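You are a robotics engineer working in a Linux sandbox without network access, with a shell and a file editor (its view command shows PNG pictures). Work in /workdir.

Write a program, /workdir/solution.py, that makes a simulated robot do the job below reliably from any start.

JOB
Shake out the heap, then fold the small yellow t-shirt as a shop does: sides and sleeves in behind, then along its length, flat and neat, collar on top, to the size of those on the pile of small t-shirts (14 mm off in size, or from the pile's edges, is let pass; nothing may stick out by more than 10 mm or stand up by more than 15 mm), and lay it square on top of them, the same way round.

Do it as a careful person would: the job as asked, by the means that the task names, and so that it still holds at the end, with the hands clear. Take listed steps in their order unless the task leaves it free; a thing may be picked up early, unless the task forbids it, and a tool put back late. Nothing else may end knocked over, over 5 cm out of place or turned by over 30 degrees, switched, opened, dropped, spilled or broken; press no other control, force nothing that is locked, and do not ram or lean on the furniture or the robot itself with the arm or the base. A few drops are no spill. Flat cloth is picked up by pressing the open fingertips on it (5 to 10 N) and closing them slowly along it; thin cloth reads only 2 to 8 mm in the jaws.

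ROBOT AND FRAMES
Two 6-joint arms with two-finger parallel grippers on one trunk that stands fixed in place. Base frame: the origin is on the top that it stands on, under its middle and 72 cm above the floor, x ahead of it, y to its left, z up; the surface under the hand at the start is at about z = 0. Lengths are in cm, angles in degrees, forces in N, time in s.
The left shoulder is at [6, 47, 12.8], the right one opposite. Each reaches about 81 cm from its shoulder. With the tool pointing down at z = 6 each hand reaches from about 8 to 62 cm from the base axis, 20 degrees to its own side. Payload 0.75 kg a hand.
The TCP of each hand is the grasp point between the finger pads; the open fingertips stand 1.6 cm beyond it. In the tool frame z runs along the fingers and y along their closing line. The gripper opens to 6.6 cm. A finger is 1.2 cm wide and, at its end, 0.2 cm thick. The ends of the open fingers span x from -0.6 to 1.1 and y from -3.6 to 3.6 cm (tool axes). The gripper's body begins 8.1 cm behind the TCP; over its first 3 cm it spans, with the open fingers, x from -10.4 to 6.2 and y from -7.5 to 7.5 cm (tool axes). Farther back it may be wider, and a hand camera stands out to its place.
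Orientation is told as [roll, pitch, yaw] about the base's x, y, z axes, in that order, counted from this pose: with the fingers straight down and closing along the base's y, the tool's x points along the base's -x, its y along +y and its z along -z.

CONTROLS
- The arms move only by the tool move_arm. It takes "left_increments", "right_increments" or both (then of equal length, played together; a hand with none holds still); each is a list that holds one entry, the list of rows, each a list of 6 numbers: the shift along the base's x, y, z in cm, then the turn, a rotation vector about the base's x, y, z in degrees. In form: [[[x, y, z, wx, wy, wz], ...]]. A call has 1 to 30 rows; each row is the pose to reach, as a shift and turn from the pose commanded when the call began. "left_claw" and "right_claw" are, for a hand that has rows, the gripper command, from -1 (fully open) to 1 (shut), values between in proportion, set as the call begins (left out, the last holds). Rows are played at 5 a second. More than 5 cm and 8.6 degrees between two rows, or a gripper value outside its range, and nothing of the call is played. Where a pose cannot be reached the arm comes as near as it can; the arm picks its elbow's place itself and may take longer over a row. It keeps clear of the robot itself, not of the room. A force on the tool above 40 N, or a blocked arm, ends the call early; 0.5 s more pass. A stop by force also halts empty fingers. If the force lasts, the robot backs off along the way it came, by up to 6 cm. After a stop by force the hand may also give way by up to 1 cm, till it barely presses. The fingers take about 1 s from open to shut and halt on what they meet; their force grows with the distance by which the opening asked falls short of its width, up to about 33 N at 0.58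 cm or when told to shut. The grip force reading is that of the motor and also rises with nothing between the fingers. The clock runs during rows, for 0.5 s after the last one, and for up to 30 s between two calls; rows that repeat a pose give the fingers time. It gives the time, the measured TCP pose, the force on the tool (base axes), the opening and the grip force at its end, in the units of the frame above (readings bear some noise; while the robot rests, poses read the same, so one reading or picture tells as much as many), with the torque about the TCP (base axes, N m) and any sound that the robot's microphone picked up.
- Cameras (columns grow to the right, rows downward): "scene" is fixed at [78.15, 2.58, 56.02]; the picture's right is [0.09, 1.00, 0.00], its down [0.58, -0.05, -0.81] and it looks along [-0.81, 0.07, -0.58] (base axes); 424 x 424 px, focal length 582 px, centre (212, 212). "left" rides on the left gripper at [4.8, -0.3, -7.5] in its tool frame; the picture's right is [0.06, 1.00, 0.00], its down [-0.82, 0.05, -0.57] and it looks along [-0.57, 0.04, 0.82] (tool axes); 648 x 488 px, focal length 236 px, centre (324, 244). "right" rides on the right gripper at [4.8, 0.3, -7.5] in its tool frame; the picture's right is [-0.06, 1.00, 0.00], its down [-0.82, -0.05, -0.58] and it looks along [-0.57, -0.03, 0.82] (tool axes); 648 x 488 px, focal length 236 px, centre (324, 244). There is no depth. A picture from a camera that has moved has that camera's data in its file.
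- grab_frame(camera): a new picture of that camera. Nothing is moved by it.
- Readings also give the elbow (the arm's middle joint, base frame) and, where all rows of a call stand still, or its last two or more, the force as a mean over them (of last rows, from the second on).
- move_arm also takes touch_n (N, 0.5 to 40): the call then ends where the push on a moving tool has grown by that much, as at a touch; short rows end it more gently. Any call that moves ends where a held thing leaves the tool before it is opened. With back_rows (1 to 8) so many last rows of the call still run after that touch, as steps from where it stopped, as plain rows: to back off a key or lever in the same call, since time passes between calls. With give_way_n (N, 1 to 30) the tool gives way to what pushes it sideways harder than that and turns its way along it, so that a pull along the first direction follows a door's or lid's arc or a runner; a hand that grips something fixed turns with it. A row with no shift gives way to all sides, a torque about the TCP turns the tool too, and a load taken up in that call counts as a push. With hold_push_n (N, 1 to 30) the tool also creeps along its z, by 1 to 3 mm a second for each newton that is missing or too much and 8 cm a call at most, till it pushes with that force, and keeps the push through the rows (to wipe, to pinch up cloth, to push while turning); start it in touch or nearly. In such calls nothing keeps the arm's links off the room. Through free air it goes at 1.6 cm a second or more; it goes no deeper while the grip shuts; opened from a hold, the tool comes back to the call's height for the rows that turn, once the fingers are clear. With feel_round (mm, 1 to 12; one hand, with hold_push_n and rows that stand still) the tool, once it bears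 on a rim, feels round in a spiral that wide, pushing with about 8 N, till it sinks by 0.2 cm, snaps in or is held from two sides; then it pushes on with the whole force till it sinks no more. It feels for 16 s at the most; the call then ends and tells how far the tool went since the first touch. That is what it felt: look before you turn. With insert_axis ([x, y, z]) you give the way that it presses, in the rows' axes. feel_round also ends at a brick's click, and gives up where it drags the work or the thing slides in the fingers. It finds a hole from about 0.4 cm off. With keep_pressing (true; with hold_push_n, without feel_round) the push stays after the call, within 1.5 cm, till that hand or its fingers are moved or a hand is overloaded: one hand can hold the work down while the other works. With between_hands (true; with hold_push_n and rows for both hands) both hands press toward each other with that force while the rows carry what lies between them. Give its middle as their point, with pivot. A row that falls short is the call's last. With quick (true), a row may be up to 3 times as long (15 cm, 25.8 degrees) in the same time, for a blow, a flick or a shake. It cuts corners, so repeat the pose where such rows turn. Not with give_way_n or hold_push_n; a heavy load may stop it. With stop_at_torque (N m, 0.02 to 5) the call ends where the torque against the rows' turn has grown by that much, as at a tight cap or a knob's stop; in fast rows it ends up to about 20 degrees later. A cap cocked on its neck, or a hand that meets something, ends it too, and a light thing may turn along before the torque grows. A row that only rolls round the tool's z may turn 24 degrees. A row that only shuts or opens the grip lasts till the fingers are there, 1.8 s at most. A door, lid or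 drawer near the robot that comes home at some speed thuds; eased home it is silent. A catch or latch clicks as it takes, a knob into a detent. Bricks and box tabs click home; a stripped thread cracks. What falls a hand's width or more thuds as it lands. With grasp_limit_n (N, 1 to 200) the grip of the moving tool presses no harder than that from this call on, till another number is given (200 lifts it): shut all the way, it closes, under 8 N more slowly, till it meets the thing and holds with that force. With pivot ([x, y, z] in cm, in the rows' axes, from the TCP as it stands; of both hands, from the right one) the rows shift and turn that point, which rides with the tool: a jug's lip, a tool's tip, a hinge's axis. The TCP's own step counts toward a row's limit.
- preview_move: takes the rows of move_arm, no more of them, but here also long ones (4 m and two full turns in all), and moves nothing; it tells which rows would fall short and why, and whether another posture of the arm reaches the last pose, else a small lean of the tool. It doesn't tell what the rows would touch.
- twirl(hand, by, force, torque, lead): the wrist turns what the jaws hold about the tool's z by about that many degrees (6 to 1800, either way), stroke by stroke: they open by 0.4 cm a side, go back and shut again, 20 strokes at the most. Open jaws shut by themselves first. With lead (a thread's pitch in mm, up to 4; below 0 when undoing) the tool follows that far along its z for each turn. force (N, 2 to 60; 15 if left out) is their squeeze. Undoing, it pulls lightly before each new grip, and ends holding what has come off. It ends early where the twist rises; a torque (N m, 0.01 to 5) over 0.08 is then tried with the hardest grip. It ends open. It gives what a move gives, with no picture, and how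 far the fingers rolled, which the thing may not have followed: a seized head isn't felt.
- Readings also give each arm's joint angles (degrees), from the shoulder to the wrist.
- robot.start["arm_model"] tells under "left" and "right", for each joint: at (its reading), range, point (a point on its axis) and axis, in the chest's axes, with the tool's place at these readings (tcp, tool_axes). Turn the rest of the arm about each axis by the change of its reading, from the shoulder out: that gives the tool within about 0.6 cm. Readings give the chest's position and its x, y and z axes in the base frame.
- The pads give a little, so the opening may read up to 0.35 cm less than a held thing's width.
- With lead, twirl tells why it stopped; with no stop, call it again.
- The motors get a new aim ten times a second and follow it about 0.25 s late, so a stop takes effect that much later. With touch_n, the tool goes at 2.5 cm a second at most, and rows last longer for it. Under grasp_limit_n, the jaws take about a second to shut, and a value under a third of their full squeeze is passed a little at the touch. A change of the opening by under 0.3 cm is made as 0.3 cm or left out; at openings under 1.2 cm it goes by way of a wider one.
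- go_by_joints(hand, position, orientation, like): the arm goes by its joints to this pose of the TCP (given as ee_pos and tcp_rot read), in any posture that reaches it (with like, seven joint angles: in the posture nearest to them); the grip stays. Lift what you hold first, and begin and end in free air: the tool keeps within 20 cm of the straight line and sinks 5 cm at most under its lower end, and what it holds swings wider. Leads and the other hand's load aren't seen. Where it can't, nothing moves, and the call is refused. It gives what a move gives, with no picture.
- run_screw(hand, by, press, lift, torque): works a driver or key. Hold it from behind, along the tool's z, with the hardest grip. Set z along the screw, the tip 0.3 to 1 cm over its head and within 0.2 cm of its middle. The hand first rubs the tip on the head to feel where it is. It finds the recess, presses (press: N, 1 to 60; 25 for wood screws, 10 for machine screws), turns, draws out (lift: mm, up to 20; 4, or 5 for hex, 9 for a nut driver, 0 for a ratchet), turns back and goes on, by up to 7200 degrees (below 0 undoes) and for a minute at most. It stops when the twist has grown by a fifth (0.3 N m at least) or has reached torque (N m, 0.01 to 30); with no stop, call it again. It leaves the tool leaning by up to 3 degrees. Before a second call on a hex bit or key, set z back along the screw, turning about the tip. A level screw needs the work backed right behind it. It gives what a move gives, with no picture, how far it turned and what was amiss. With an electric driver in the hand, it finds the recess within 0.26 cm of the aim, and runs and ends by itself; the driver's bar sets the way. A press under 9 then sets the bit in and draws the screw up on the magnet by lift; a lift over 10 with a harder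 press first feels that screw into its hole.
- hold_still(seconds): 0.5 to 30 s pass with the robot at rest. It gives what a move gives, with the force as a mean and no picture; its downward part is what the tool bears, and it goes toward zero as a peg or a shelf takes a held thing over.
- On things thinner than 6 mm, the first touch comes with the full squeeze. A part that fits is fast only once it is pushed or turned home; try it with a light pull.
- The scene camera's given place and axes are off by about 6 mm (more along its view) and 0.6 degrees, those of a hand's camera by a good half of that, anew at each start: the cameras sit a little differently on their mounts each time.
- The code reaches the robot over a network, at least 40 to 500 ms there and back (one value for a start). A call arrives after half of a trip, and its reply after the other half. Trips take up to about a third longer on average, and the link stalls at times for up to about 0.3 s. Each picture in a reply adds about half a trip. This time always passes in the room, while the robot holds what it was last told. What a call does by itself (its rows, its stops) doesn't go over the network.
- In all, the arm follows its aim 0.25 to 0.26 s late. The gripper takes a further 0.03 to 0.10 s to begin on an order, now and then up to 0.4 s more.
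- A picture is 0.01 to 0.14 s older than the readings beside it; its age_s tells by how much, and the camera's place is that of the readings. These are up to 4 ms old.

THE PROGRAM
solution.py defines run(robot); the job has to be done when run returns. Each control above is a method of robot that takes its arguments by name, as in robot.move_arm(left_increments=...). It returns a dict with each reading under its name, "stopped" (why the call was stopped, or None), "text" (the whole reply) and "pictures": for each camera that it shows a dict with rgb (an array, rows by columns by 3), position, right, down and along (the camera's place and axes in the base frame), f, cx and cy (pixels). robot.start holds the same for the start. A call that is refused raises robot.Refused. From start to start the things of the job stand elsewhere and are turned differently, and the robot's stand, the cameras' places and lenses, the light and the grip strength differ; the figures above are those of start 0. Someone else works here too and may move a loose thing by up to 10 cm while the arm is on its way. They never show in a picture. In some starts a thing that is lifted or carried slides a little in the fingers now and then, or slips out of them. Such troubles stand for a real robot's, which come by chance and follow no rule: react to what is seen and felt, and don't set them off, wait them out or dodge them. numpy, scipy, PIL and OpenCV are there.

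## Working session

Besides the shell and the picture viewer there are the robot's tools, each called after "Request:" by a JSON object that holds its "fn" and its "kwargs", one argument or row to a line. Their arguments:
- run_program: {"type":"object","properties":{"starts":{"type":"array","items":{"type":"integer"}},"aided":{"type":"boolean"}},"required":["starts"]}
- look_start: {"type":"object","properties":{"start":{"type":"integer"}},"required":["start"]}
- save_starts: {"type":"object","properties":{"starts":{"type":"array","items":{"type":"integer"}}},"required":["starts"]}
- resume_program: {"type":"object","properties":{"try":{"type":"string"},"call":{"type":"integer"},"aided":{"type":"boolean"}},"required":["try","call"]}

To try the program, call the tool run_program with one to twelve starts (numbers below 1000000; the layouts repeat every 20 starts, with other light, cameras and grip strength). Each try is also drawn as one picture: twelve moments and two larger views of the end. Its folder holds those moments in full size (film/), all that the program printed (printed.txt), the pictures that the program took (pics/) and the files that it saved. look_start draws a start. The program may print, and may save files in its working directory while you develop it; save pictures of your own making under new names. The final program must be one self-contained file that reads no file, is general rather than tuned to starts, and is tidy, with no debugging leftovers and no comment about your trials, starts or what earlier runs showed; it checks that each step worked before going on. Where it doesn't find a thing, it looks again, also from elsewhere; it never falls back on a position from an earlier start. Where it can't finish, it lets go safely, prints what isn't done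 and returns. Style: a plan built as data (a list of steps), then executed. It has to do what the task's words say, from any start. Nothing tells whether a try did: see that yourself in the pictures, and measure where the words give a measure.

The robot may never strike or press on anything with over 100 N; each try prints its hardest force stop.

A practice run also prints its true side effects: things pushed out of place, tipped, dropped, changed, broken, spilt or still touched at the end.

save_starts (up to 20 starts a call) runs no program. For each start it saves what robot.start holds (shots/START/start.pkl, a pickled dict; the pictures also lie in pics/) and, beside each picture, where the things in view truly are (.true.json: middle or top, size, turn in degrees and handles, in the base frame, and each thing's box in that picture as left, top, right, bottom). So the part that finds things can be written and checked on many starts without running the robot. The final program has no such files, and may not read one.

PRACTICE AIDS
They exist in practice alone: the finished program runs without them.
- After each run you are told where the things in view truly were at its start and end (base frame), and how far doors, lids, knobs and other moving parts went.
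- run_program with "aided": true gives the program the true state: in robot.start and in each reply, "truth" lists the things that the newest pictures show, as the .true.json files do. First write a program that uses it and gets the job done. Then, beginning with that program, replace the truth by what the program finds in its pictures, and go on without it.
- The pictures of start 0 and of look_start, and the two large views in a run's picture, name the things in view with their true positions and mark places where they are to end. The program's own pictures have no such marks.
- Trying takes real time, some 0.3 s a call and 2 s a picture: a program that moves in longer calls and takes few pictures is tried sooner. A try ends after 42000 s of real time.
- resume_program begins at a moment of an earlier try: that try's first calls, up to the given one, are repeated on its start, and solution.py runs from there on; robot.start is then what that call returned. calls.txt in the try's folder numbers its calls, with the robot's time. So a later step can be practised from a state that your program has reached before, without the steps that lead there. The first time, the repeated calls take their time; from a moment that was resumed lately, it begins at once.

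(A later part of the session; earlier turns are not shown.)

```bash
cd /workdir; cat src/a_base.py src/b_see.py src/c_move.py
```

```text
import contextlib
import itertools
from typing import NamedTuple

import cv2
import numpy as np
from scipy.ndimage import (binary_fill_holes, distance_transform_edt, gaussian_filter1d, map_coordinates,
                           maximum_filter1d, minimum_filter1d)
from scipy.optimize import least_squares
from scipy.spatial import cKDTree
from scipy.spatial.transform import Rotation

# ---------------------------------------------------------------- geometry

HANDS = ("left", "right")
SIDE = {"left": 1, "right": -1}
OTHER = {"left": "right", "right": "left"}
SHOULDER = {hand: np.array([6.0, 47.0 * SIDE[hand], 12.8]) for hand in HANDS}
UPPER_ARM, FOREARM, WRIST_TO_TIP, TCP_TO_TIP = 30.6, 30.0, 21.6, 1.6
FULL_GAP = 6.6
UP = np.array([0.0, 0.0, 1.0])


def norm(v):
    return np.sqrt(np.square(v).sum(-1))


def unit(v):
    return np.asarray(v, float) / np.maximum(norm(v), 1e-9)[..., None]


def dot(a, b):
    return (a * b).sum(-1)


def cross(a, b):
    return a[..., [1, 2, 0]] * b[..., [2, 0, 1]] - a[..., [2, 0, 1]] * b[..., [1, 2, 0]]


def at(point, z=0.0):
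    """The point at height z over or under the given one."""
    return np.array([point[0], point[1], z], float)


def heading(degrees):
    angle = np.radians(degrees)
    return np.array([np.cos(angle), np.sin(angle), 0 * angle]).T


def azimuth(v):
    return np.degrees(np.arctan2(v[1], v[0]))


def wrap(degrees):
    return (degrees + 180) % 360 - 180


def turn(vector):
    """Rotation matrix of a rotation vector in degrees."""
    return cv2.Rodrigues(np.radians(np.asarray(vector, float)))[0]


def turn_between(a, b):
    return Rotation.from_matrix(b @ a.T).as_rotvec(degrees=True)


def attitude(yaw, lean=0.0, toward=None):
    """The fingers turned by yaw, their tips leaning toward an azimuth (the yaw, if none is given)."""
    return turn(lean * heading((yaw if toward is None else toward) - 90)) @ turn(yaw * UP)


class Pose(NamedTuple):
    """The point between the fingertips, and the hand's turn from pointing straight down."""
    tip: np.ndarray
    rot: np.ndarray

    @property
    def tcp(self):
        return self.tip + TCP_TO_TIP * self.rot[:, 2]

    def shifted(self, by):
        return Pose(self.tip + by, self.rot)

    def toward(self, other, part):
        return Pose(self.tip + part * (other.tip - self.tip),
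                    turn(part * turn_between(self.rot, other.rot)) @ self.rot)


def outward(hand, point):
    """Azimuth of a point as seen from the hand's shoulder."""
    return azimuth(at(point) - SHOULDER[hand])


def joint_lines(hand, pose):
    """A point on each of the six joint axes and its direction, from the shoulder out. Takes many poses at once."""
    shoulder, along = SHOULDER[hand], -pose.rot[..., 2]
    wrist = pose.tip - WRIST_TO_TIP * along
    reach, span = unit(wrist - shoulder), np.clip(norm(wrist - shoulder), 5, UPPER_ARM + FOREARM - 0.01)[..., None]
    across = unit(cross(UP, reach))
    ahead = (UPPER_ARM ** 2 + span ** 2 - FOREARM ** 2) / (2 * span)
    elbow = shoulder + ahead * reach + np.sqrt(UPPER_ARM ** 2 - ahead ** 2) * cross(reach, across)
    forearm = unit(wrist - elbow)
    hinge = unit(cross(forearm, along))
    return [(shoulder, UP), (shoulder, across), (elbow, across), (wrist, forearm), (wrist, hinge), (wrist, along)]


def bends(hand, pose):
    """The angles of the shoulder's lifting joint and of the elbow."""
    _, (shoulder, across), (elbow, _), (_, forearm) = joint_lines(hand, pose)[:4]
    pitches = [np.degrees(np.arctan2(cross(UP, link) @ across, link[2])) for link in (elbow - shoulder, forearm)]
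    return np.diff(pitches, prepend=0)


def displaced(lines, offsets, point, rot):
    """Where a frame on the hand gets to when each joint is turned by its offset."""
    for (origin, axis), offset in zip(lines[::-1], offsets[::-1]):
        step = turn(axis * offset)
        point, rot = origin + step @ (point - origin), step @ rot
    return point, rot


# Balls (x, y, z, radius) round the fingers, their rail, the camera, the motor and the wrist, from the fingertips.
HAND_BALLS = np.array([[0, 0, 1.5, 1.5], [0, -2, 6.5, 2.6], [0, 2, 6.5, 2.6], [0, -5, 11.2, 3.4], [0, 5, 11.2, 3.4],
                       [-3, 0, 12, 4], [7, 0, 13, 4.6], [0, 0, 17, 4], [0, 0, 21.6, 4.5]])
FOREARM_BALLS = np.linspace(0.2, 1, 5)[:, None]
RADII = np.r_[HAND_BALLS[:, 3], np.full(len(FOREARM_BALLS), 4.0)]
TOWEL_RAIL = np.array([[56.5, 25.7, 35], [62, 27.7, 35]])  # The end of the rail that reaches over the table.


def arm_balls(hand, pose):
    """The middles of balls that cover the hand and the forearm."""
    (elbow, _), (wrist, _) = joint_lines(hand, pose)[2:4]
    return np.concatenate([pose.tip + HAND_BALLS[:, :3] @ pose.rot.swapaxes(-1, -2),
                           wrist[..., None, :] + FOREARM_BALLS * (elbow - wrist)[..., None, :]], -2)


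def room_between(poses):
    a, b = (arm_balls(hand, poses[hand]) for hand in HANDS)
    return (norm(a[..., None, :] - b[..., None, :, :]) - RADII[:, None] - RADII).min((-1, -2))


def wrist_roll(hand, pose):
    hinge = joint_lines(hand, pose)[4][1]
    return np.degrees(np.arctan2(dot(hinge, pose.rot[..., 0]), dot(hinge, pose.rot[..., 1])))


def in_reach(hand, pose, spare=1.0):
    """Whether the arm gets there with its wrist bent and clear of the table, the post, the wall, the rail and itself."""
    _, (shoulder, across), (elbow, _), (wrist, forearm), (_, hinge), (_, along) = joint_lines(hand, pose)
    bend = np.degrees(np.arccos(np.clip(dot(forearm, along), -1, 1)))
    balls, body = arm_balls(hand, pose), slice(3, len(HAND_BALLS))
    own_arm = [at(shoulder, 4)] + [shoulder + part * (elbow - shoulder)[..., None, :] for part in np.arange(0, 1, 0.2)]
    margins = [norm(wrist - shoulder) - 14, 59.8 - norm(wrist - shoulder), (elbow[..., 2] - 24) / 1.5,
               (bend - 12) / 6, (121 - bend) / 4, (dot(hinge, across) + 0.5) / 0.3,
               (dot(hinge, pose.rot[..., 1]) + 0.98) / 0.05, SHOULDER["left"][1] + 2.5 - elbow[..., 1],
               (balls[..., body, 2] - RADII[body]).min(-1),
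               (norm(balls[..., :2]) - RADII - np.where(balls[..., 2] < 10, 4.0, 2.5)).min(-1),
               *((norm(balls[..., body, :] - spot) - RADII[body]).min(-1) - 5 for spot in (*own_arm, *TOWEL_RAIL))]
    return np.min(margins, 0) > spare
# ---------------------------------------------------------------- cameras

CELL = 0.25
MAP_ORIGIN = np.array([-4.0, -68.0])
MAP = np.stack(np.meshgrid(np.arange(MAP_ORIGIN[0], 74, CELL), np.arange(MAP_ORIGIN[1], 50, CELL), [0.0],
                           indexing="ij"), -1)[:, :, 0]
# How far each camera's data may be off: six joint offsets, then the mount's shift and turn.
SPREAD = {"left": np.array([1.2, 0.5, 0.5, 3, 3, 3, 0.25, 0.25, 0.25, 0.3, 0.3, 0.3]),
          "right": np.array([1.2, 0.5, 0.5, 3, 3, 3, 0.25, 0.25, 0.25, 0.3, 0.3, 0.3]),
          "scene": np.array([0.5, 0.5, 0.8, 0.5, 0.5, 0.5])}

# Corners round one finger, from its tip.
FINGER = np.array([[-0.6, 0, 0], [0.6, 0, 0], [-0.6, 0.3, 0], [-1.6, 0, 7], [1.4, 0, 7], [-1.9, 4.5, 6], [1.4, 4.5, 6],
                   [-2, 5, 9], [3, 0, 9]])


def blur(image, sigma):
    return cv2.GaussianBlur(np.asarray(image, np.float32), (0, 0), sigma)


def disc(radius):
    return cv2.getStructuringElement(cv2.MORPH_ELLIPSE, (2 * radius + 1, 2 * radius + 1))


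def grown(mask, radius):
    return cv2.dilate(mask.astype(np.uint8), disc(radius)) > 0


def shrunk(mask, radius):
    return cv2.erode(mask.astype(np.uint8), disc(radius)) > 0


def largest(mask):
    count, labels, stats, _ = cv2.connectedComponentsWithStats(mask.astype(np.uint8))
    return labels == 1 + stats[1:, cv2.CC_STAT_AREA].argmax() if count > 1 else mask


class View:
    """One picture, its camera's place, and what each pixel shows by its colour."""

    def __init__(self, camera, picture, reading=None, gap=FULL_GAP, table_colour=None):
        self.camera, self.rgb, self.focal, self.reading, self.gap = camera, picture["rgb"], picture["f"], reading, gap
        self.centre = np.array([picture["cx"], picture["cy"]]) - 0.5
        axes = np.array([picture["right"], picture["down"], picture["along"]]).T
        self.told = np.array(picture["position"], float), Rotation.from_matrix(axes).as_matrix()
        self.place, self.axes = self.told
        self.lines = joint_lines(camera, reading) if camera in HANDS else []
        self.light = np.log(self.rgb.sum(2, dtype=np.float32) + 30)
        self._sort_colours(table_colour)

    def _sort_colours(self, known):
        """Colours are judged against the table's, which takes out the camera's cast and exposure."""
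        smooth = blur(self.rgb, 0.8) + 3
        red, green, blue = np.log(smooth).transpose(2, 0, 1)
        warm, gold, level = red - green, green - blue, smooth.sum(2)
        rows, columns = np.indices(level.shape)
        rays = self.rays(np.stack([columns, rows], -1))
        spots = self.place + rays * (self.place[2] / np.maximum(-rays[..., 2:], 1e-3))
        table = (abs(spots[..., 0] - 35) < 30) & (abs(spots[..., 1] + 5) < 50) & (warm + gold > 0.25) & (level > 130)
        if known:
            table &= (abs(warm - known[0]) < 0.12) & (abs(gold - known[1] - 1.5 * (warm - known[0])) < 0.1)
        if table.sum() < 2000:
            self.table_colour = known or [np.median(a) for a in (warm, gold, level)]
        else:
            self.table_colour = [np.median(a[table]) for a in (warm, gold, level)]
        warm0, gold0, level0 = self.table_colour
        self.tint = (gold - gold0) - 1.5 * (warm - warm0)
        self.pale = (gold0 + warm0) - (gold + warm)
        self.level = level / level0
        glaring = smooth[..., 1] > 240  # Overexposed cloth looks paler than it is.
        self.yellow = (self.tint > 0.23) & (self.pale < np.where(glaring, 0.6, 0.35)) & (self.level > 0.2)
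        self.white = (self.pale > 0.4) & (self.level > 0.7) & ~self.yellow
        self.petal = (self.tint < -0.25) & (self.level > 0.3)
        self.wood = shrunk((abs(self.tint) < 0.2) & (abs(self.pale) < 0.4) & (self.level > 0.35), 2)

    def correct(self, error):
        (place, axes), self.error = self.told, error
        self.place, self.axes = displaced(self.lines, error[:-6], place + axes @ error[-6:-3], axes @ turn(error[-3:]))

    def open_pixels(self):
        """The pixels that the camera's own fingers leave free."""
        fingers = np.zeros(self.light.shape, np.uint8)
        if self.reading:
            tip, rot = displaced(self.lines, self.error[:-6], *self.reading)
            for side in (1, -1):
                corners = tip + ((FINGER + [0, self.gap / 2, 0]) * [1, side, 1]) @ rot.T
                cv2.fillConvexPoly(fingers, cv2.convexHull(self.pixels(corners).astype(np.int32)), 1)
        return ~grown(fingers, 9)

    def rays(self, pixels):
        flat = (pixels - self.centre) / self.focal
        return np.concatenate([flat, np.ones_like(flat[..., :1])], -1) @ self.axes.T

    def spots(self, pixels, z=0.0):
        rays = self.rays(pixels)
        return self.place + rays * ((z - self.place[2]) / rays[..., 2:])

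    def pixels(self, points):
        local = (points - self.place) @ self.axes
        return self.centre + self.focal * local[..., :2] / np.maximum(local[..., 2:], 1e-2)

    def sample(self, image, points):
        """The values that an image of this view has at a grid of points; zero outside of the view."""
        where = np.clip(self.pixels(points), -9, 9999).astype(np.float32)
        return cv2.remap(np.asarray(image, np.float32), where, None, cv2.INTER_LINEAR)


def feature_matches(views):
    """Pairs of pixels that show the same spot of the room, for the pairs of views of one hand."""
    sift = cv2.SIFT_create(2000, contrastThreshold=0.01)
    found = [sift.detectAndCompute(cv2.cvtColor(view.rgb, cv2.COLOR_RGB2GRAY), None) for view in views]
    matches = []
    for (a, (keys_a, marks_a)), (b, (keys_b, marks_b)) in itertools.combinations(zip(views, found), 2):
        if a.camera != b.camera or min(len(keys_a), len(keys_b)) < 25:
            continue
        pairs = np.array([keys_a[best.queryIdx].pt + keys_b[best.trainIdx].pt
                          for best, second in cv2.BFMatcher().knnMatch(marks_a, marks_b, k=2)
                          if best.distance < 0.75 * second.distance]).reshape(-1, 4) - 0.25
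        pairs = pairs[norm(pairs[:, :2] - pairs[:, 2:]) > 3]
        if len(pairs) < 25:
            continue
        _, agree = cv2.findEssentialMat((pairs[:, :2] - a.centre) / a.focal, (pairs[:, 2:] - b.centre) / b.focal,
                                        np.eye(3), cv2.RANSAC, 0.999, 1 / a.focal)
        if agree is not None and np.count_nonzero(agree) >= 22:
            pairs = pairs[agree.ravel() > 0]
            matches.append((a, b, pairs[::1 + len(pairs) // 150]))
    return matches


def grain_map(view):
    """The table's grain as seen from straight above, and where the view shows it."""
    shown = (view.sample(view.wood, MAP) > 0.5) & (norm(MAP - at(view.place)) < 1.7 * view.place[2])
    light = view.sample(blur(view.light, 0.8), MAP) * shown
    fine, coarse = (blur(light, sigma) / (blur(shown, sigma) + 1e-4) for sigma in (0.7, 2.5))
    shown = shrunk(shown, 3)
    return np.clip(fine - coarse, -0.05, 0.05) * shown, shown


def grain_matches(views, search, half=14):
    """Pairs of pixels that show the same spot of the table, each with a weight for either direction."""
    matches = []
    grains = [grain_map(view) for view in views]
    wide = half + search
    for (a, (grain_a, shown_a)), (b, (grain_b, shown_b)) in itertools.combinations(zip(views, grains), 2):
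        shared = cv2.blur(np.float32(shown_a & shown_b), (2 * half + 1, 2 * half + 1))
        rows = []
        for i, j in wide + 18 * np.argwhere(shared[wide:-wide:18, wide:-wide:18] > 0.97):
            score = cv2.matchTemplate(grain_b[i - wide:i + wide + 1, j - wide:j + wide + 1],
                                      grain_a[i - half:i + half + 1, j - half:j + half + 1], cv2.TM_CCOEFF_NORMED)
            u, v = np.unravel_index(score.argmax(), score.shape)
            if score[u, v] < 0.55 or min(u, v) == 0 or max(u, v) == 2 * search:
                continue
            peak = score[u - 1:u + 2, v - 1:v + 2].astype(float)
            slope = np.array([peak[2, 1] - peak[0, 1], peak[1, 2] - peak[1, 0]]) / 2
            skew = (peak[0, 2] + peak[2, 0] - peak[2, 2] - peak[0, 0]) / 4
            curve = np.array([[2 * peak[1, 1] - peak[2, 1] - peak[0, 1], skew],
                              [skew, 2 * peak[1, 1] - peak[1, 2] - peak[1, 0]]])
            sharpness, directions = np.linalg.eigh(curve)
            if sharpness[0] > 1e-6:
                shift = np.clip(np.linalg.solve(curve, slope), -1, 1) + [u - search, v - search]
                weight = (directions * np.sqrt(sharpness / sharpness[1]) * [0.5, 1]).T
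                rows.append(np.r_[a.pixels(MAP[i, j]), b.pixels(MAP[i, j] + at(shift * CELL)), weight.ravel()])
        if len(rows) > 3:
            matches.append((a, b, np.array(rows)))
    return matches


def fit_camera_errors(views):
    """The errors that make all views agree, and for each hand how many spots of the table bear them out."""
    def errors(scaled):
        return {name: part * SPREAD[name] for name, part in zip(SPREAD, np.split(scaled, [12, 24]))}

    def off_line(a, b, pairs):
        rays_a, rays_b, base = a.rays(pairs[:, :2]), b.rays(pairs[:, 2:]), b.place - a.place
        plane_a, plane_b = np.cross(base, rays_a), np.cross(base, rays_b)
        scale = np.hypot(norm(plane_b @ a.axes[:, :2]), norm(plane_a @ b.axes[:, :2]))
        return a.focal * (rays_a * plane_b).sum(1) / scale

    def off_spot(a, b, rows):
        apart = (a.spots(rows[:, :2]) - b.spots(rows[:, 2:4]))[:, :2]
        return np.einsum("nij,nj->ni", rows[:, 4:].reshape(-1, 2, 2), apart) / 0.1

    def misfit(scaled):
        for view in views:
            view.correct(errors(scaled)[view.camera])
        off = np.concatenate([[0.0]] + [off_line(*m) for m in features] + [off_spot(*m).ravel() for m in grain])
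        return np.r_[off / (1 + off ** 2) ** 0.4, 1.5 * scaled]

    features, grain, scaled = feature_matches(views), [], np.zeros(30)
    for search in (0, 12, 6):
        if search:
            grain = grain_matches(views, search)
        scaled = least_squares(misfit, scaled, max_nfev=30, ftol=1e-4).x
        misfit(scaled)
    support = {hand: sum(int((norm(off_spot(*m)) < 1).sum()) for m in grain if hand in (m[0].camera, m[1].camera))
               for hand in HANDS}
    return errors(scaled), support


# ---------------------------------------------------------------- arms

SAG = 1.1  # A hand that has borne on something hangs lower by this much once it is free.
FRICTION = np.array([0.7, 0.4])  # Degrees by which the shoulder and the elbow stay behind their command.
MOST_ROWS, LONGEST_ROW = 30, np.array([4.95, 8.5])


class Setback(Exception):
    """A step did not work out."""


class Spoilt(Setback):
    """The shirt does not lie as it should and has to be shaken out again."""


def spaced(stations, step, turn_step):
    """The stations ({hand: pose}) with as many put in between as it takes to keep to these steps."""
    rows = stations[:1]
    for station in stations[1:]:
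        legs = {hand: (pose, station.get(hand, pose)) for hand, pose in rows[-1].items()}
        count = max(max(norm(b.tcp - a.tcp) / step, norm(turn_between(a.rot, b.rot)) / turn_step) for a, b in legs.values())
        rows += [{hand: a.toward(b, part) for hand, (a, b) in legs.items()} for part in np.linspace(0, 1, int(count) + 2)[1:]]
    return rows


class Arms:
    """Moves the fingertips to true poses, making up for friction and for the errors that the cameras have shown."""

    def __init__(self, robot):
        self.robot, self.state = robot, robot.start
        self.errors = {name: 0 * spread for name, spread in SPREAD.items()}
        self.command = {hand: self.reading(hand) for hand in HANDS}
        self.aim = dict(self.command)
        self.leads = dict.fromkeys(HANDS, 0 * FRICTION)
        self.table_colours = {}

    def reading(self, hand):
        rot = Rotation.from_euler("xyz", self.state[hand + "_tcp_rot"], degrees=True).as_matrix()
        return Pose(np.array(self.state[hand + "_ee_pos"]) - TCP_TO_TIP * rot[:, 2], rot)

    def pose(self, hand):
        reading = self.reading(hand)
        return Pose(*displaced(joint_lines(hand, reading), self.errors[hand][:6], *reading))

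    def gap(self, hand):
        return self.state[hand + "_finger_gap"]

    def look(self, camera, picture=None):
        picture = picture or self.robot.grab_frame(camera=camera)["pictures"][camera]
        hand = (self.reading(camera), self.gap(camera)) if camera in HANDS else ()
        view = View(camera, picture, *hand, table_colour=self.table_colours.get(camera))
        self.table_colours.setdefault(camera, view.table_colour)
        view.correct(self.errors[camera])
        return view

    def led(self, hand, pose, offsets=0):
        return Pose(*displaced(joint_lines(hand, pose), np.r_[0, self.leads[hand], 0, 0, 0] - offsets, *pose))

    def steer(self, hand, pose):
        """The command that brings the hand on from its last aim to this pose."""
        change = bends(hand, pose) - bends(hand, self.aim[hand])
        self.leads[hand] = np.clip(self.leads[hand] + 2.5 * change, -FRICTION, FRICTION)
        self.aim[hand], self.command[hand] = pose, self.led(hand, pose, self.errors[hand][:6])
        return self.command[hand]

    def play(self, paths, gaps=None, **options):
        """Plays one pose a row for each hand; gaps are the finger openings to set at the start."""
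        rows = {hand: [self.command[hand]] + [self.steer(hand, pose) for pose in path] for hand, path in paths.items()}
        rows = spaced([dict(zip(rows, row)) for row in zip(*rows.values())], *LONGEST_ROW * (3 if "quick" in options else 1))
        for first in range(0, len(rows) - 1, MOST_ROWS):
            start, *played = rows[first:first + MOST_ROWS + 1]
            call = {hand + "_claw": float(1 - 2 * gap / FULL_GAP) for hand, gap in (gaps or {}).items() if hand in paths}
            for hand, pose in start.items():
                call[hand + "_increments"] = [[np.r_[row[hand].tcp - pose.tcp, turn_between(pose.rot, row[hand].rot)].tolist()
                                               for row in played]]
            self.state = self.robot.move_arm(**call, **options)
            arrived = not self.state["stopped"] and all(norm(self.reading(hand).tip - pose.tip) < 5
                                                        for hand, pose in played[-1].items())
            if self.state["stopped"] or "hold_push_n" in options:
                self.leads.update(dict.fromkeys(paths, 0 * FRICTION))
                self.take_stock(*paths, sag=SAG)
            elif not arrived or "out of reach" in self.state["text"]:
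                self.take_stock(*paths)
            if not arrived:
                return False
        return True

    def take_stock(self, *hands, sag=0.0):
        """Counts the next move from where these hands have got to, which makes up for their trailing."""
        for hand in hands:
            self.command[hand] = self.led(hand, self.reading(hand)).shifted(-sag * UP)
            self.aim[hand] = self.pose(hand).shifted(-sag * UP)

    def move(self, *stations, gaps=None, step=4.0, rest=0):
        """Goes through stations ({hand: pose}) on straight lines, by step cm a row at the most."""
        options = {"quick": True} if step > LONGEST_ROW[0] else {}
        start = {hand: self.aim[hand] for station in stations for hand in station}
        rows = spaced([start, *stations], step, 20 if options else 7)
        return self.play({hand: [row[hand] for row in rows[1:] + rows[-1:] * rest] for hand in start}, gaps, **options)
```

```bash
cd /workdir; cat src/d_cloth.py src/e_find.py
```

```text
# ---------------------------------------------------------------- the shirt as seen from above

# The shirt's pattern: how far each place is from the middle line, and how far down from the collar.
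NAPE, NECK, SEAM, CUFF_TOP, CUFF_END = (0, 1.2), (4.4, 0), (11.2, 3.3), (20.0, 10.2), (16.2, 16.0)
ARMPIT, HEM_CORNER, HEM_MIDDLE = (12.4, 14.8), (12.7, 34.2), (0, 34.6)
HALF_PATTERN = np.array([NAPE, NECK, SEAM, CUFF_TOP, CUFF_END, ARMPIT, HEM_CORNER, HEM_MIDDLE], float)
PATTERN = np.r_[HALF_PATTERN, HALF_PATTERN[-2:0:-1] * [-1, 1]]
PACE = 0.5


class Frame(NamedTuple):
    """Where a shirt lies: the point between the collar's two tips, and the azimuth from hem to collar."""
    origin: np.ndarray
    up: float

    @property
    def axes(self):
        return np.stack([heading(self.up + 90), -heading(self.up)], -2)

    def point(self, place, side=1):
        return self.origin + np.multiply(place, [side, 1]) @ self.axes

    def place(self, points):
        return dot((points - self.origin)[..., None, :], self.axes)


LEVEL = Frame(np.zeros(3), 0.0)


def paced(loop, smoothing):
    """Evenly spaced points along a closed line, running anticlockwise, and the outward normal at each."""
    loop = loop if cv2.contourArea(np.float32(loop[:, :2]), True) > 0 else loop[::-1]
    loop = np.r_[loop, loop[:1]]
    run = np.r_[0, np.cumsum(norm(np.diff(loop, axis=0)))]
    points = np.stack([np.interp(np.arange(0, run[-1], PACE), run, column) for column in loop.T], 1)
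    ahead = gaussian_filter1d(points, smoothing, axis=0, order=1, mode="wrap")
    return points, np.cross(ahead, UP) / np.maximum(norm(ahead), 1e-6)[:, None]


class Patch:
    """A region of the map with its outline."""

    def __init__(self, mask, seen):
        self.mask = binary_fill_holes(largest(blur(mask, 0.8) > 0.5))
        self.seen = seen & ~grown(mask & ~grown(self.mask, 2), 2)
        self.area = self.mask.sum() * CELL ** 2
        self.depth = CELL * (distance_transform_edt(self.mask) - distance_transform_edt(~self.mask) + 0.5 - self.mask)
        self.outline = self.normals = np.zeros((0, 3))
        if self.area > 4:
            cells = max(cv2.findContours(np.uint8(self.mask), cv2.RETR_EXTERNAL, cv2.CHAIN_APPROX_NONE)[0], key=len)
            loop = gaussian_filter1d(MAP[cells[:, 0, 1], cells[:, 0, 0]], 0.8, axis=0, mode="wrap")
            self.outline, self.normals = paced(loop, 1.2)
            self.outline += self.normals * CELL / 2
            self.centre = MAP[self.mask].mean(0)
        self.in_sight = on_map(shrunk(seen, 3), self.outline) > 0.5

    def corners(self):
        """The outline's convex corners, each with its inward direction and how sharp it is."""
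        def bend(reach):
            back, ahead = (np.roll(self.outline, by, 0) - self.outline for by in (reach, -reach))
            return wrap(azimuth(ahead.T) - azimuth(-back.T)), back + ahead

        (fine, _), (coarse, inward) = bend(2), bend(5)
        sharpness = np.minimum(fine + 15, coarse) / 90
        peaks = (fine + coarse == maximum_filter1d(fine + coarse, 9, mode="wrap")) & (sharpness > 0.4)
        peaks &= minimum_filter1d(self.in_sight, 5, mode="wrap")
        return [Corner(self.outline[i], unit(inward[i]), min(sharpness[i], 1.0)) for i in np.flatnonzero(peaks)]


class Corner(NamedTuple):
    point: np.ndarray
    inward: np.ndarray
    worth: float


def on_map(values, points):
    cells = (np.asarray(points)[..., :2] - MAP_ORIGIN) / CELL
    return map_coordinates(np.float32(values), cells.reshape(-1, 2).T, order=1, mode="nearest").reshape(cells.shape[:-1])


def seen_from(view, pixels, z, region=True):
    seen = view.sample(view.open_pixels(), MAP + z * UP) > 0.99
    return Patch(region & seen & (view.sample(pixels, MAP + z * UP) > 0.5), seen)


def common(patches):
    """What some view shows and no view rules out."""
    shown = np.any([patch.mask for patch in patches], 0)
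    ruled_out = np.any([patch.seen & (patch.depth < -CELL) for patch in patches], 0)
    return Patch(shown & ~ruled_out, np.any([patch.seen for patch in patches], 0))


class Cloth:
    """The yellow shirt on the table, from several views."""

    def __init__(self, views, z=0.3, region=True):
        self.views, self.z = views, z
        self.sights = [seen_from(view, view.yellow, z, region) for view in views]
        self.patch = common(self.sights)

    def loose_ends(self):
        """Corners to take hold of. Those that lie flat show at one spot from all sides, and are worth more."""
        found = [(view, corner) for view, sight in zip(self.views, self.sights) if sight.area > 4
                 for corner in sight.corners() if on_map(self.patch.depth, corner.point) > -0.8]
        ends = [corner._replace(worth=0.3 * corner.worth) for corner in self.patch.corners()]
        for view, corner in found:
            alike = [(v, c) for v, c in found if norm(c.point - corner.point) < 0.7 and c.inward @ corner.inward > 0.7]
            slants = [(v.place - corner.point) / v.place[2] for v, _ in alike]
            flat = min(max(norm(a - b) for a in slants for b in slants) / 0.6, 1)
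            point, inward, worth = (np.mean(values, 0) for values in zip(*(c for _, c in alike)))
            ends.append(Corner(point, unit(inward), worth * (0.5 + 0.5 * flat)))
        kept = []
        for end in sorted(ends, key=lambda end: -end.worth):
            if all(norm(end.point - other.point) > 2.5 for other in kept):
                kept.append(end)
        return kept

    def hem_likeness(self, a, b):
        """How much two corners look like the hem's: square, as far apart as it is long, and a straight edge between."""
        along, apart = unit(b.point - a.point), norm(b.point - a.point)
        crooked = abs(on_map(self.patch.depth, np.linspace(a.point, b.point, 16))).mean()
        askew = max(abs(a.inward @ along - 0.8), abs(b.inward @ along + 0.8))
        return np.exp(-((apart - 24.8) / 3.5) ** 2 - (crooked / 0.7) ** 2 - (askew / 0.4) ** 2) * min(a.worth, b.worth, 0.5) * 2


class Match:
    """A pattern laid over a patch so that as much of their outlines as can be runs together."""

    def __init__(self, patch, frame, pattern=PATTERN):
        self.patch, self.frame = patch, frame
        own_edge, own_normals = paced(LEVEL.point(pattern), 1.2)
        self.places = LEVEL.place(own_edge)
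        outline, normals = patch.outline[patch.in_sight], patch.normals[patch.in_sight]
        tree = cKDTree(np.c_[outline, 2 * normals])
        for reach in (2.5, 2.0, 1.5, 1.5, 1.0, 1.0, 1.0, 1.0):
            rot = turn(self.frame.up * UP)
            edge = self.frame.origin + own_edge @ rot.T
            apart, nearest = tree.query(np.c_[edge, 2 * own_normals @ rot.T])
            self.support = np.exp(-0.5 * (apart / reach) ** 2)
            normal = normals[nearest]
            slopes = np.c_[normal[:, :2], np.cross(edge - self.frame.origin, normal)[:, 2]] * self.support[:, None]
            off = ((outline[nearest] - edge) * normal).sum(1) * self.support
            change = np.linalg.solve(slopes.T @ slopes + 0.1 * np.eye(3), slopes.T @ off)
            self.frame = Frame(self.frame.origin + at(change), self.frame.up + np.degrees(change[2]))
        cells = (self.frame.point(pattern)[:, :2] - MAP_ORIGIN) / CELL
        inside = cv2.fillPoly(np.zeros(patch.mask.shape, np.uint8), [np.int32(cells[:, ::-1].round())], 1) > 0
        self.filled = (inside & patch.mask).sum() / max(inside.sum(), 1)
        self.spilt = (patch.mask & ~grown(inside, 4)).sum() / patch.mask.sum()
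        self.score = self.support.mean() - 0.7 * self.spilt

    def near(self, place, side, radius):
        """How well the outline bears out the pattern round one of its places, from 0 to 1."""
        return self.support[norm(self.places - np.multiply(place, [side, 1])) < radius].mean()


def best_match(patch):
    """Tries the pattern in every direction, at the shift that most pieces of the outline vote for."""
    outline, normals = patch.outline[patch.in_sight], patch.normals[patch.in_sight]
    own_edge, own_normals = paced(LEVEL.point(PATTERN), 1.2)
    guesses = []
    for up in range(0, 360, 6):
        rot = turn(up * UP)
        ours, theirs = np.nonzero(normals @ (own_normals @ rot.T).T > 0.96)
        shifts = outline[ours] - (own_edge @ rot.T)[theirs] - patch.centre
        votes = blur(np.histogram2d(shifts[:, 0], shifts[:, 1], 80, [[-40, 40]] * 2)[0], 1.2)
        middles = np.indices(votes.shape).transpose(1, 2, 0) - 39.5 - 17 * heading(up)[:2]
        votes *= norm(middles) < 11
        best = np.unravel_index(votes.argmax(), votes.shape)
        guesses.append((votes[best], Frame(patch.centre + at(np.subtract(best, 39.5)), up)))
    peaks = maximum_filter1d([votes for votes, _ in guesses], 3, mode="wrap")
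    return max((Match(patch, frame) for (votes, frame), peak in zip(guesses, peaks) if votes == peak),
               key=lambda match: match.score)


class Box(NamedTuple):
    """A folded shirt: its middle, the azimuth of its collar, its width and its length."""
    centre: np.ndarray
    up: float
    width: float
    length: float

    @property
    def frame(self):
        return Frame(self.centre, self.up)

    def beyond(self, points):
        """How far points lie outside the nearest edge."""
        return (abs(self.frame.place(points)) - [self.width / 2, self.length / 2]).max(-1)


def fit_box(patch, up):
    """The box, turned about so, that fits the outline best."""
    def box(values):
        return Box(at(values), *values[2:])

    outline = patch.outline[patch.in_sight]
    facing = np.exp(4j * np.radians(azimuth(patch.normals[patch.in_sight].T) - up)).sum()
    up += np.degrees(np.angle(facing)) / 4
    guess = np.r_[patch.centre[:2], up, np.ptp(Frame(patch.centre, up).place(outline), axis=0) - 1]
    return box(least_squares(lambda values: box(values).beyond(outline), guess, loss="cauchy", f_scale=0.5).x)


# ---------------------------------------------------------------- the flowers and the pile

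FLOWERS_DOWN, FLOWERS_APART, FLOWERS_ON_PILE = 7.8, 4.35, 0.5
PILE_WIDTH, PILE_LENGTH, PILE_HEIGHT, STACK_HEIGHT = 16.3, 17.8, 4.0, 6.0
MOST_OFF, MOST_OUT, MOST_UP = 1.4, 1.0, 1.5  # What the job lets pass.


def sheet(across, down, pace=CELL):
    """Evenly spaced places between these bounds."""
    return np.stack(np.meshgrid(np.arange(*across, pace), np.arange(*down, pace)), -1)


def flowers(view, ground, grid):
    """The middles of the flowers that a view shows on cloth of one colour, as points of a grid."""
    count, labels, stats, _ = cv2.connectedComponentsWithStats(np.uint8(view.sample(view.petal, grid) > 0.5))
    ground = view.sample(ground, grid)
    blobs = [labels == k for k in range(1, count) if 0.5 < stats[k, cv2.CC_STAT_AREA] * CELL ** 2 < 16]
    return [grid[blob].mean(0) for blob in blobs if ground[grown(blob, 7) & ~grown(blob, 3)].mean() > 0.6]


def flowers_face_up(cloth, frame):
    return any(sum(norm(frame.place(spot) - (0, FLOWERS_DOWN)) < 7
                   for spot in flowers(view, view.yellow, MAP + cloth.z * UP)) >= 2 for view in cloth.views)


def front_faces_away(view, left, right):
    """Whether a shirt that hangs by its hem from these points has its front away from the robot; None if hidden."""
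    along, middle = unit(left - right), (left + right) / 2
    grid = middle + sheet((-12, 12), (14, 46)) @ [along, -UP]
    facing = unit(at(view.place - middle)) @ cross(along, UP)
    found = len(flowers(view, view.yellow, grid))
    if abs(facing) < 0.3 or found == 1:
        return None
    if found:
        return bool(facing > 0)
    yellow, wood = (view.sample(colour, grid[:, 28:-28]).mean(1) for colour in (view.yellow, view.wood))
    collar = np.argmax(wood > 0.6)
    return bool(facing < 0) if collar > 50 and yellow[:collar - 20].min() > 0.8 else None


def pile_in(view):
    """The pile, known by the row of flowers on its white top shirt and by that shirt's collar."""
    def collar_likeness(frame):
        """The collar is a darker ring, and its tips stand out beyond the nape."""
        places = sheet((-6.5, 6.5), (-6.5, -1.5))
        light, ring = view.sample(view.light, frame.point(places)), norm((places - (0, -8)) / (5.2, 5.5))
        shade = np.median(light[ring > 1.05]) - np.median(light[(ring > 0.7) & (ring < 0.95)])
        left, nape, right = (5 * view.sample(view.white, frame.point(sheet(across, (-11, -6)))).mean()
                             for across in ((3.6, 4.5), (-2, 2), (-4.4, -3.5)))
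        notch = min((left + right) / 2 - nape, 1)
        return shade + notch / 10 if view.sample(view.white, frame.point(places)).mean() > 0.9 else 0.02

    spots = flowers(view, view.white, MAP + (PILE_HEIGHT - 0.25) * UP)
    for first, middle, last in itertools.permutations(spots, 3):
        if abs(norm(last - first) - 2 * FLOWERS_APART) < 1.3 and norm((first + last) / 2 - middle) < 0.8:
            row = max((Frame((first + middle + last) / 3, azimuth(last - first) + side) for side in (90, -90)),
                      key=collar_likeness)
            return Box(at(row.point((-FLOWERS_ON_PILE, 0))), wrap(row.up), PILE_WIDTH, PILE_LENGTH)
    return None


def stack_in(views, place):
    """The yellow shirt on a pile that stands near that place."""
    cloth = Cloth(views, STACK_HEIGHT, norm(MAP - place) < 21)
    return cloth if cloth.sights[0].area > 150 else None


def surface(views, frame):
    """The heights of the yellow cloth that the first view shows, from how its grain is shifted in the others."""
    places = sheet((-12, 12), (-12, 12), CELL / 2)
    grid = frame.point(places) + STACK_HEIGHT * UP
    lights = [view.sample(view.light, grid) for view in views]
    grains = [np.uint8(np.clip(128 + 1200 * (blur(light, 1) - blur(light, 6)), 0, 255)) for light in lights]
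    slants = [(places - frame.place(view.place)) / (view.place[2] - STACK_HEIGHT) for view in views]
    flow = cv2.DISOpticalFlow_create(cv2.DISOPTICAL_FLOW_PRESET_MEDIUM)
    rises = [CELL / 2 * dot(flow.calc(grains[0], grain, None), parallax) / dot(parallax, parallax)
             for grain, parallax in zip(grains, slants - slants[0]) if norm(parallax).min() > 0.15]
    inside = shrunk(views[0].sample(views[0].yellow, grid) > 0.5, 5)
    return STACK_HEIGHT + (np.median(rises, 0)[inside] if rises and inside.any() else np.zeros(1))


def from_above(cloth):
    """The cloth's patch, each part of it as seen by the camera that is most nearly over that part."""
    weights = [(shrunk(sight.seen, 2) + 1e-6) / (3 + norm(MAP - at(view.place))) ** 4
               for view, sight in zip(cloth.views, cloth.sights)]
    return Patch(np.average([sight.mask for sight in cloth.sights], 0, weights) > 0.5, cloth.patch.seen)


def faults(cloth, pile, spare):
    """What is amiss with the folded shirt on the pile, or has less than that to spare, in words."""
    patch, heights = from_above(cloth), surface(cloth.views, pile.frame)
    body = fit_box(patch, pile.up)
    mid_edges = body.frame.point(np.r_[np.eye(2), -np.eye(2)] * (body.width, body.length) / 2)
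    offs = np.array([(places.max(0), -places.min(0)) for places in map(pile.frame.place, (patch.outline, mid_edges))])
    offs -= pile.width / 2, pile.length / 2
    below_collar = patch.outline[body.frame.place(patch.outline)[:, 1] > -body.length / 2]
    measures = [("is {:.0f} mm off in size", abs(offs.sum(1)).max(), MOST_OFF),
                ("is {:.0f} mm off the pile's edge", abs(offs).max(), MOST_OFF),
                ("sticks out by {:.0f} mm", body.beyond(below_collar).max(), MOST_OUT),
                ("stands up by {:.0f} mm", np.percentile(heights, 99.5) - min(np.median(heights), STACK_HEIGHT), MOST_UP)]
    found = [words.format(10 * value) for words, value, most in measures if round(value + spare, 1) > most]
    if not flowers_face_up(cloth, Frame(pile.frame.point((0, -pile.length / 2)), pile.up)):
        found.append("does not show its front")
    faults.note = np.round(offs.transpose(0, 2, 1).reshape(2, 4), 1).tolist(), np.round([m[1] for m in measures], 1), np.round(np.percentile(heights, [50, 99.5]), 1), round(wrap(body.up - pile.up))  # DEV
    return found
```

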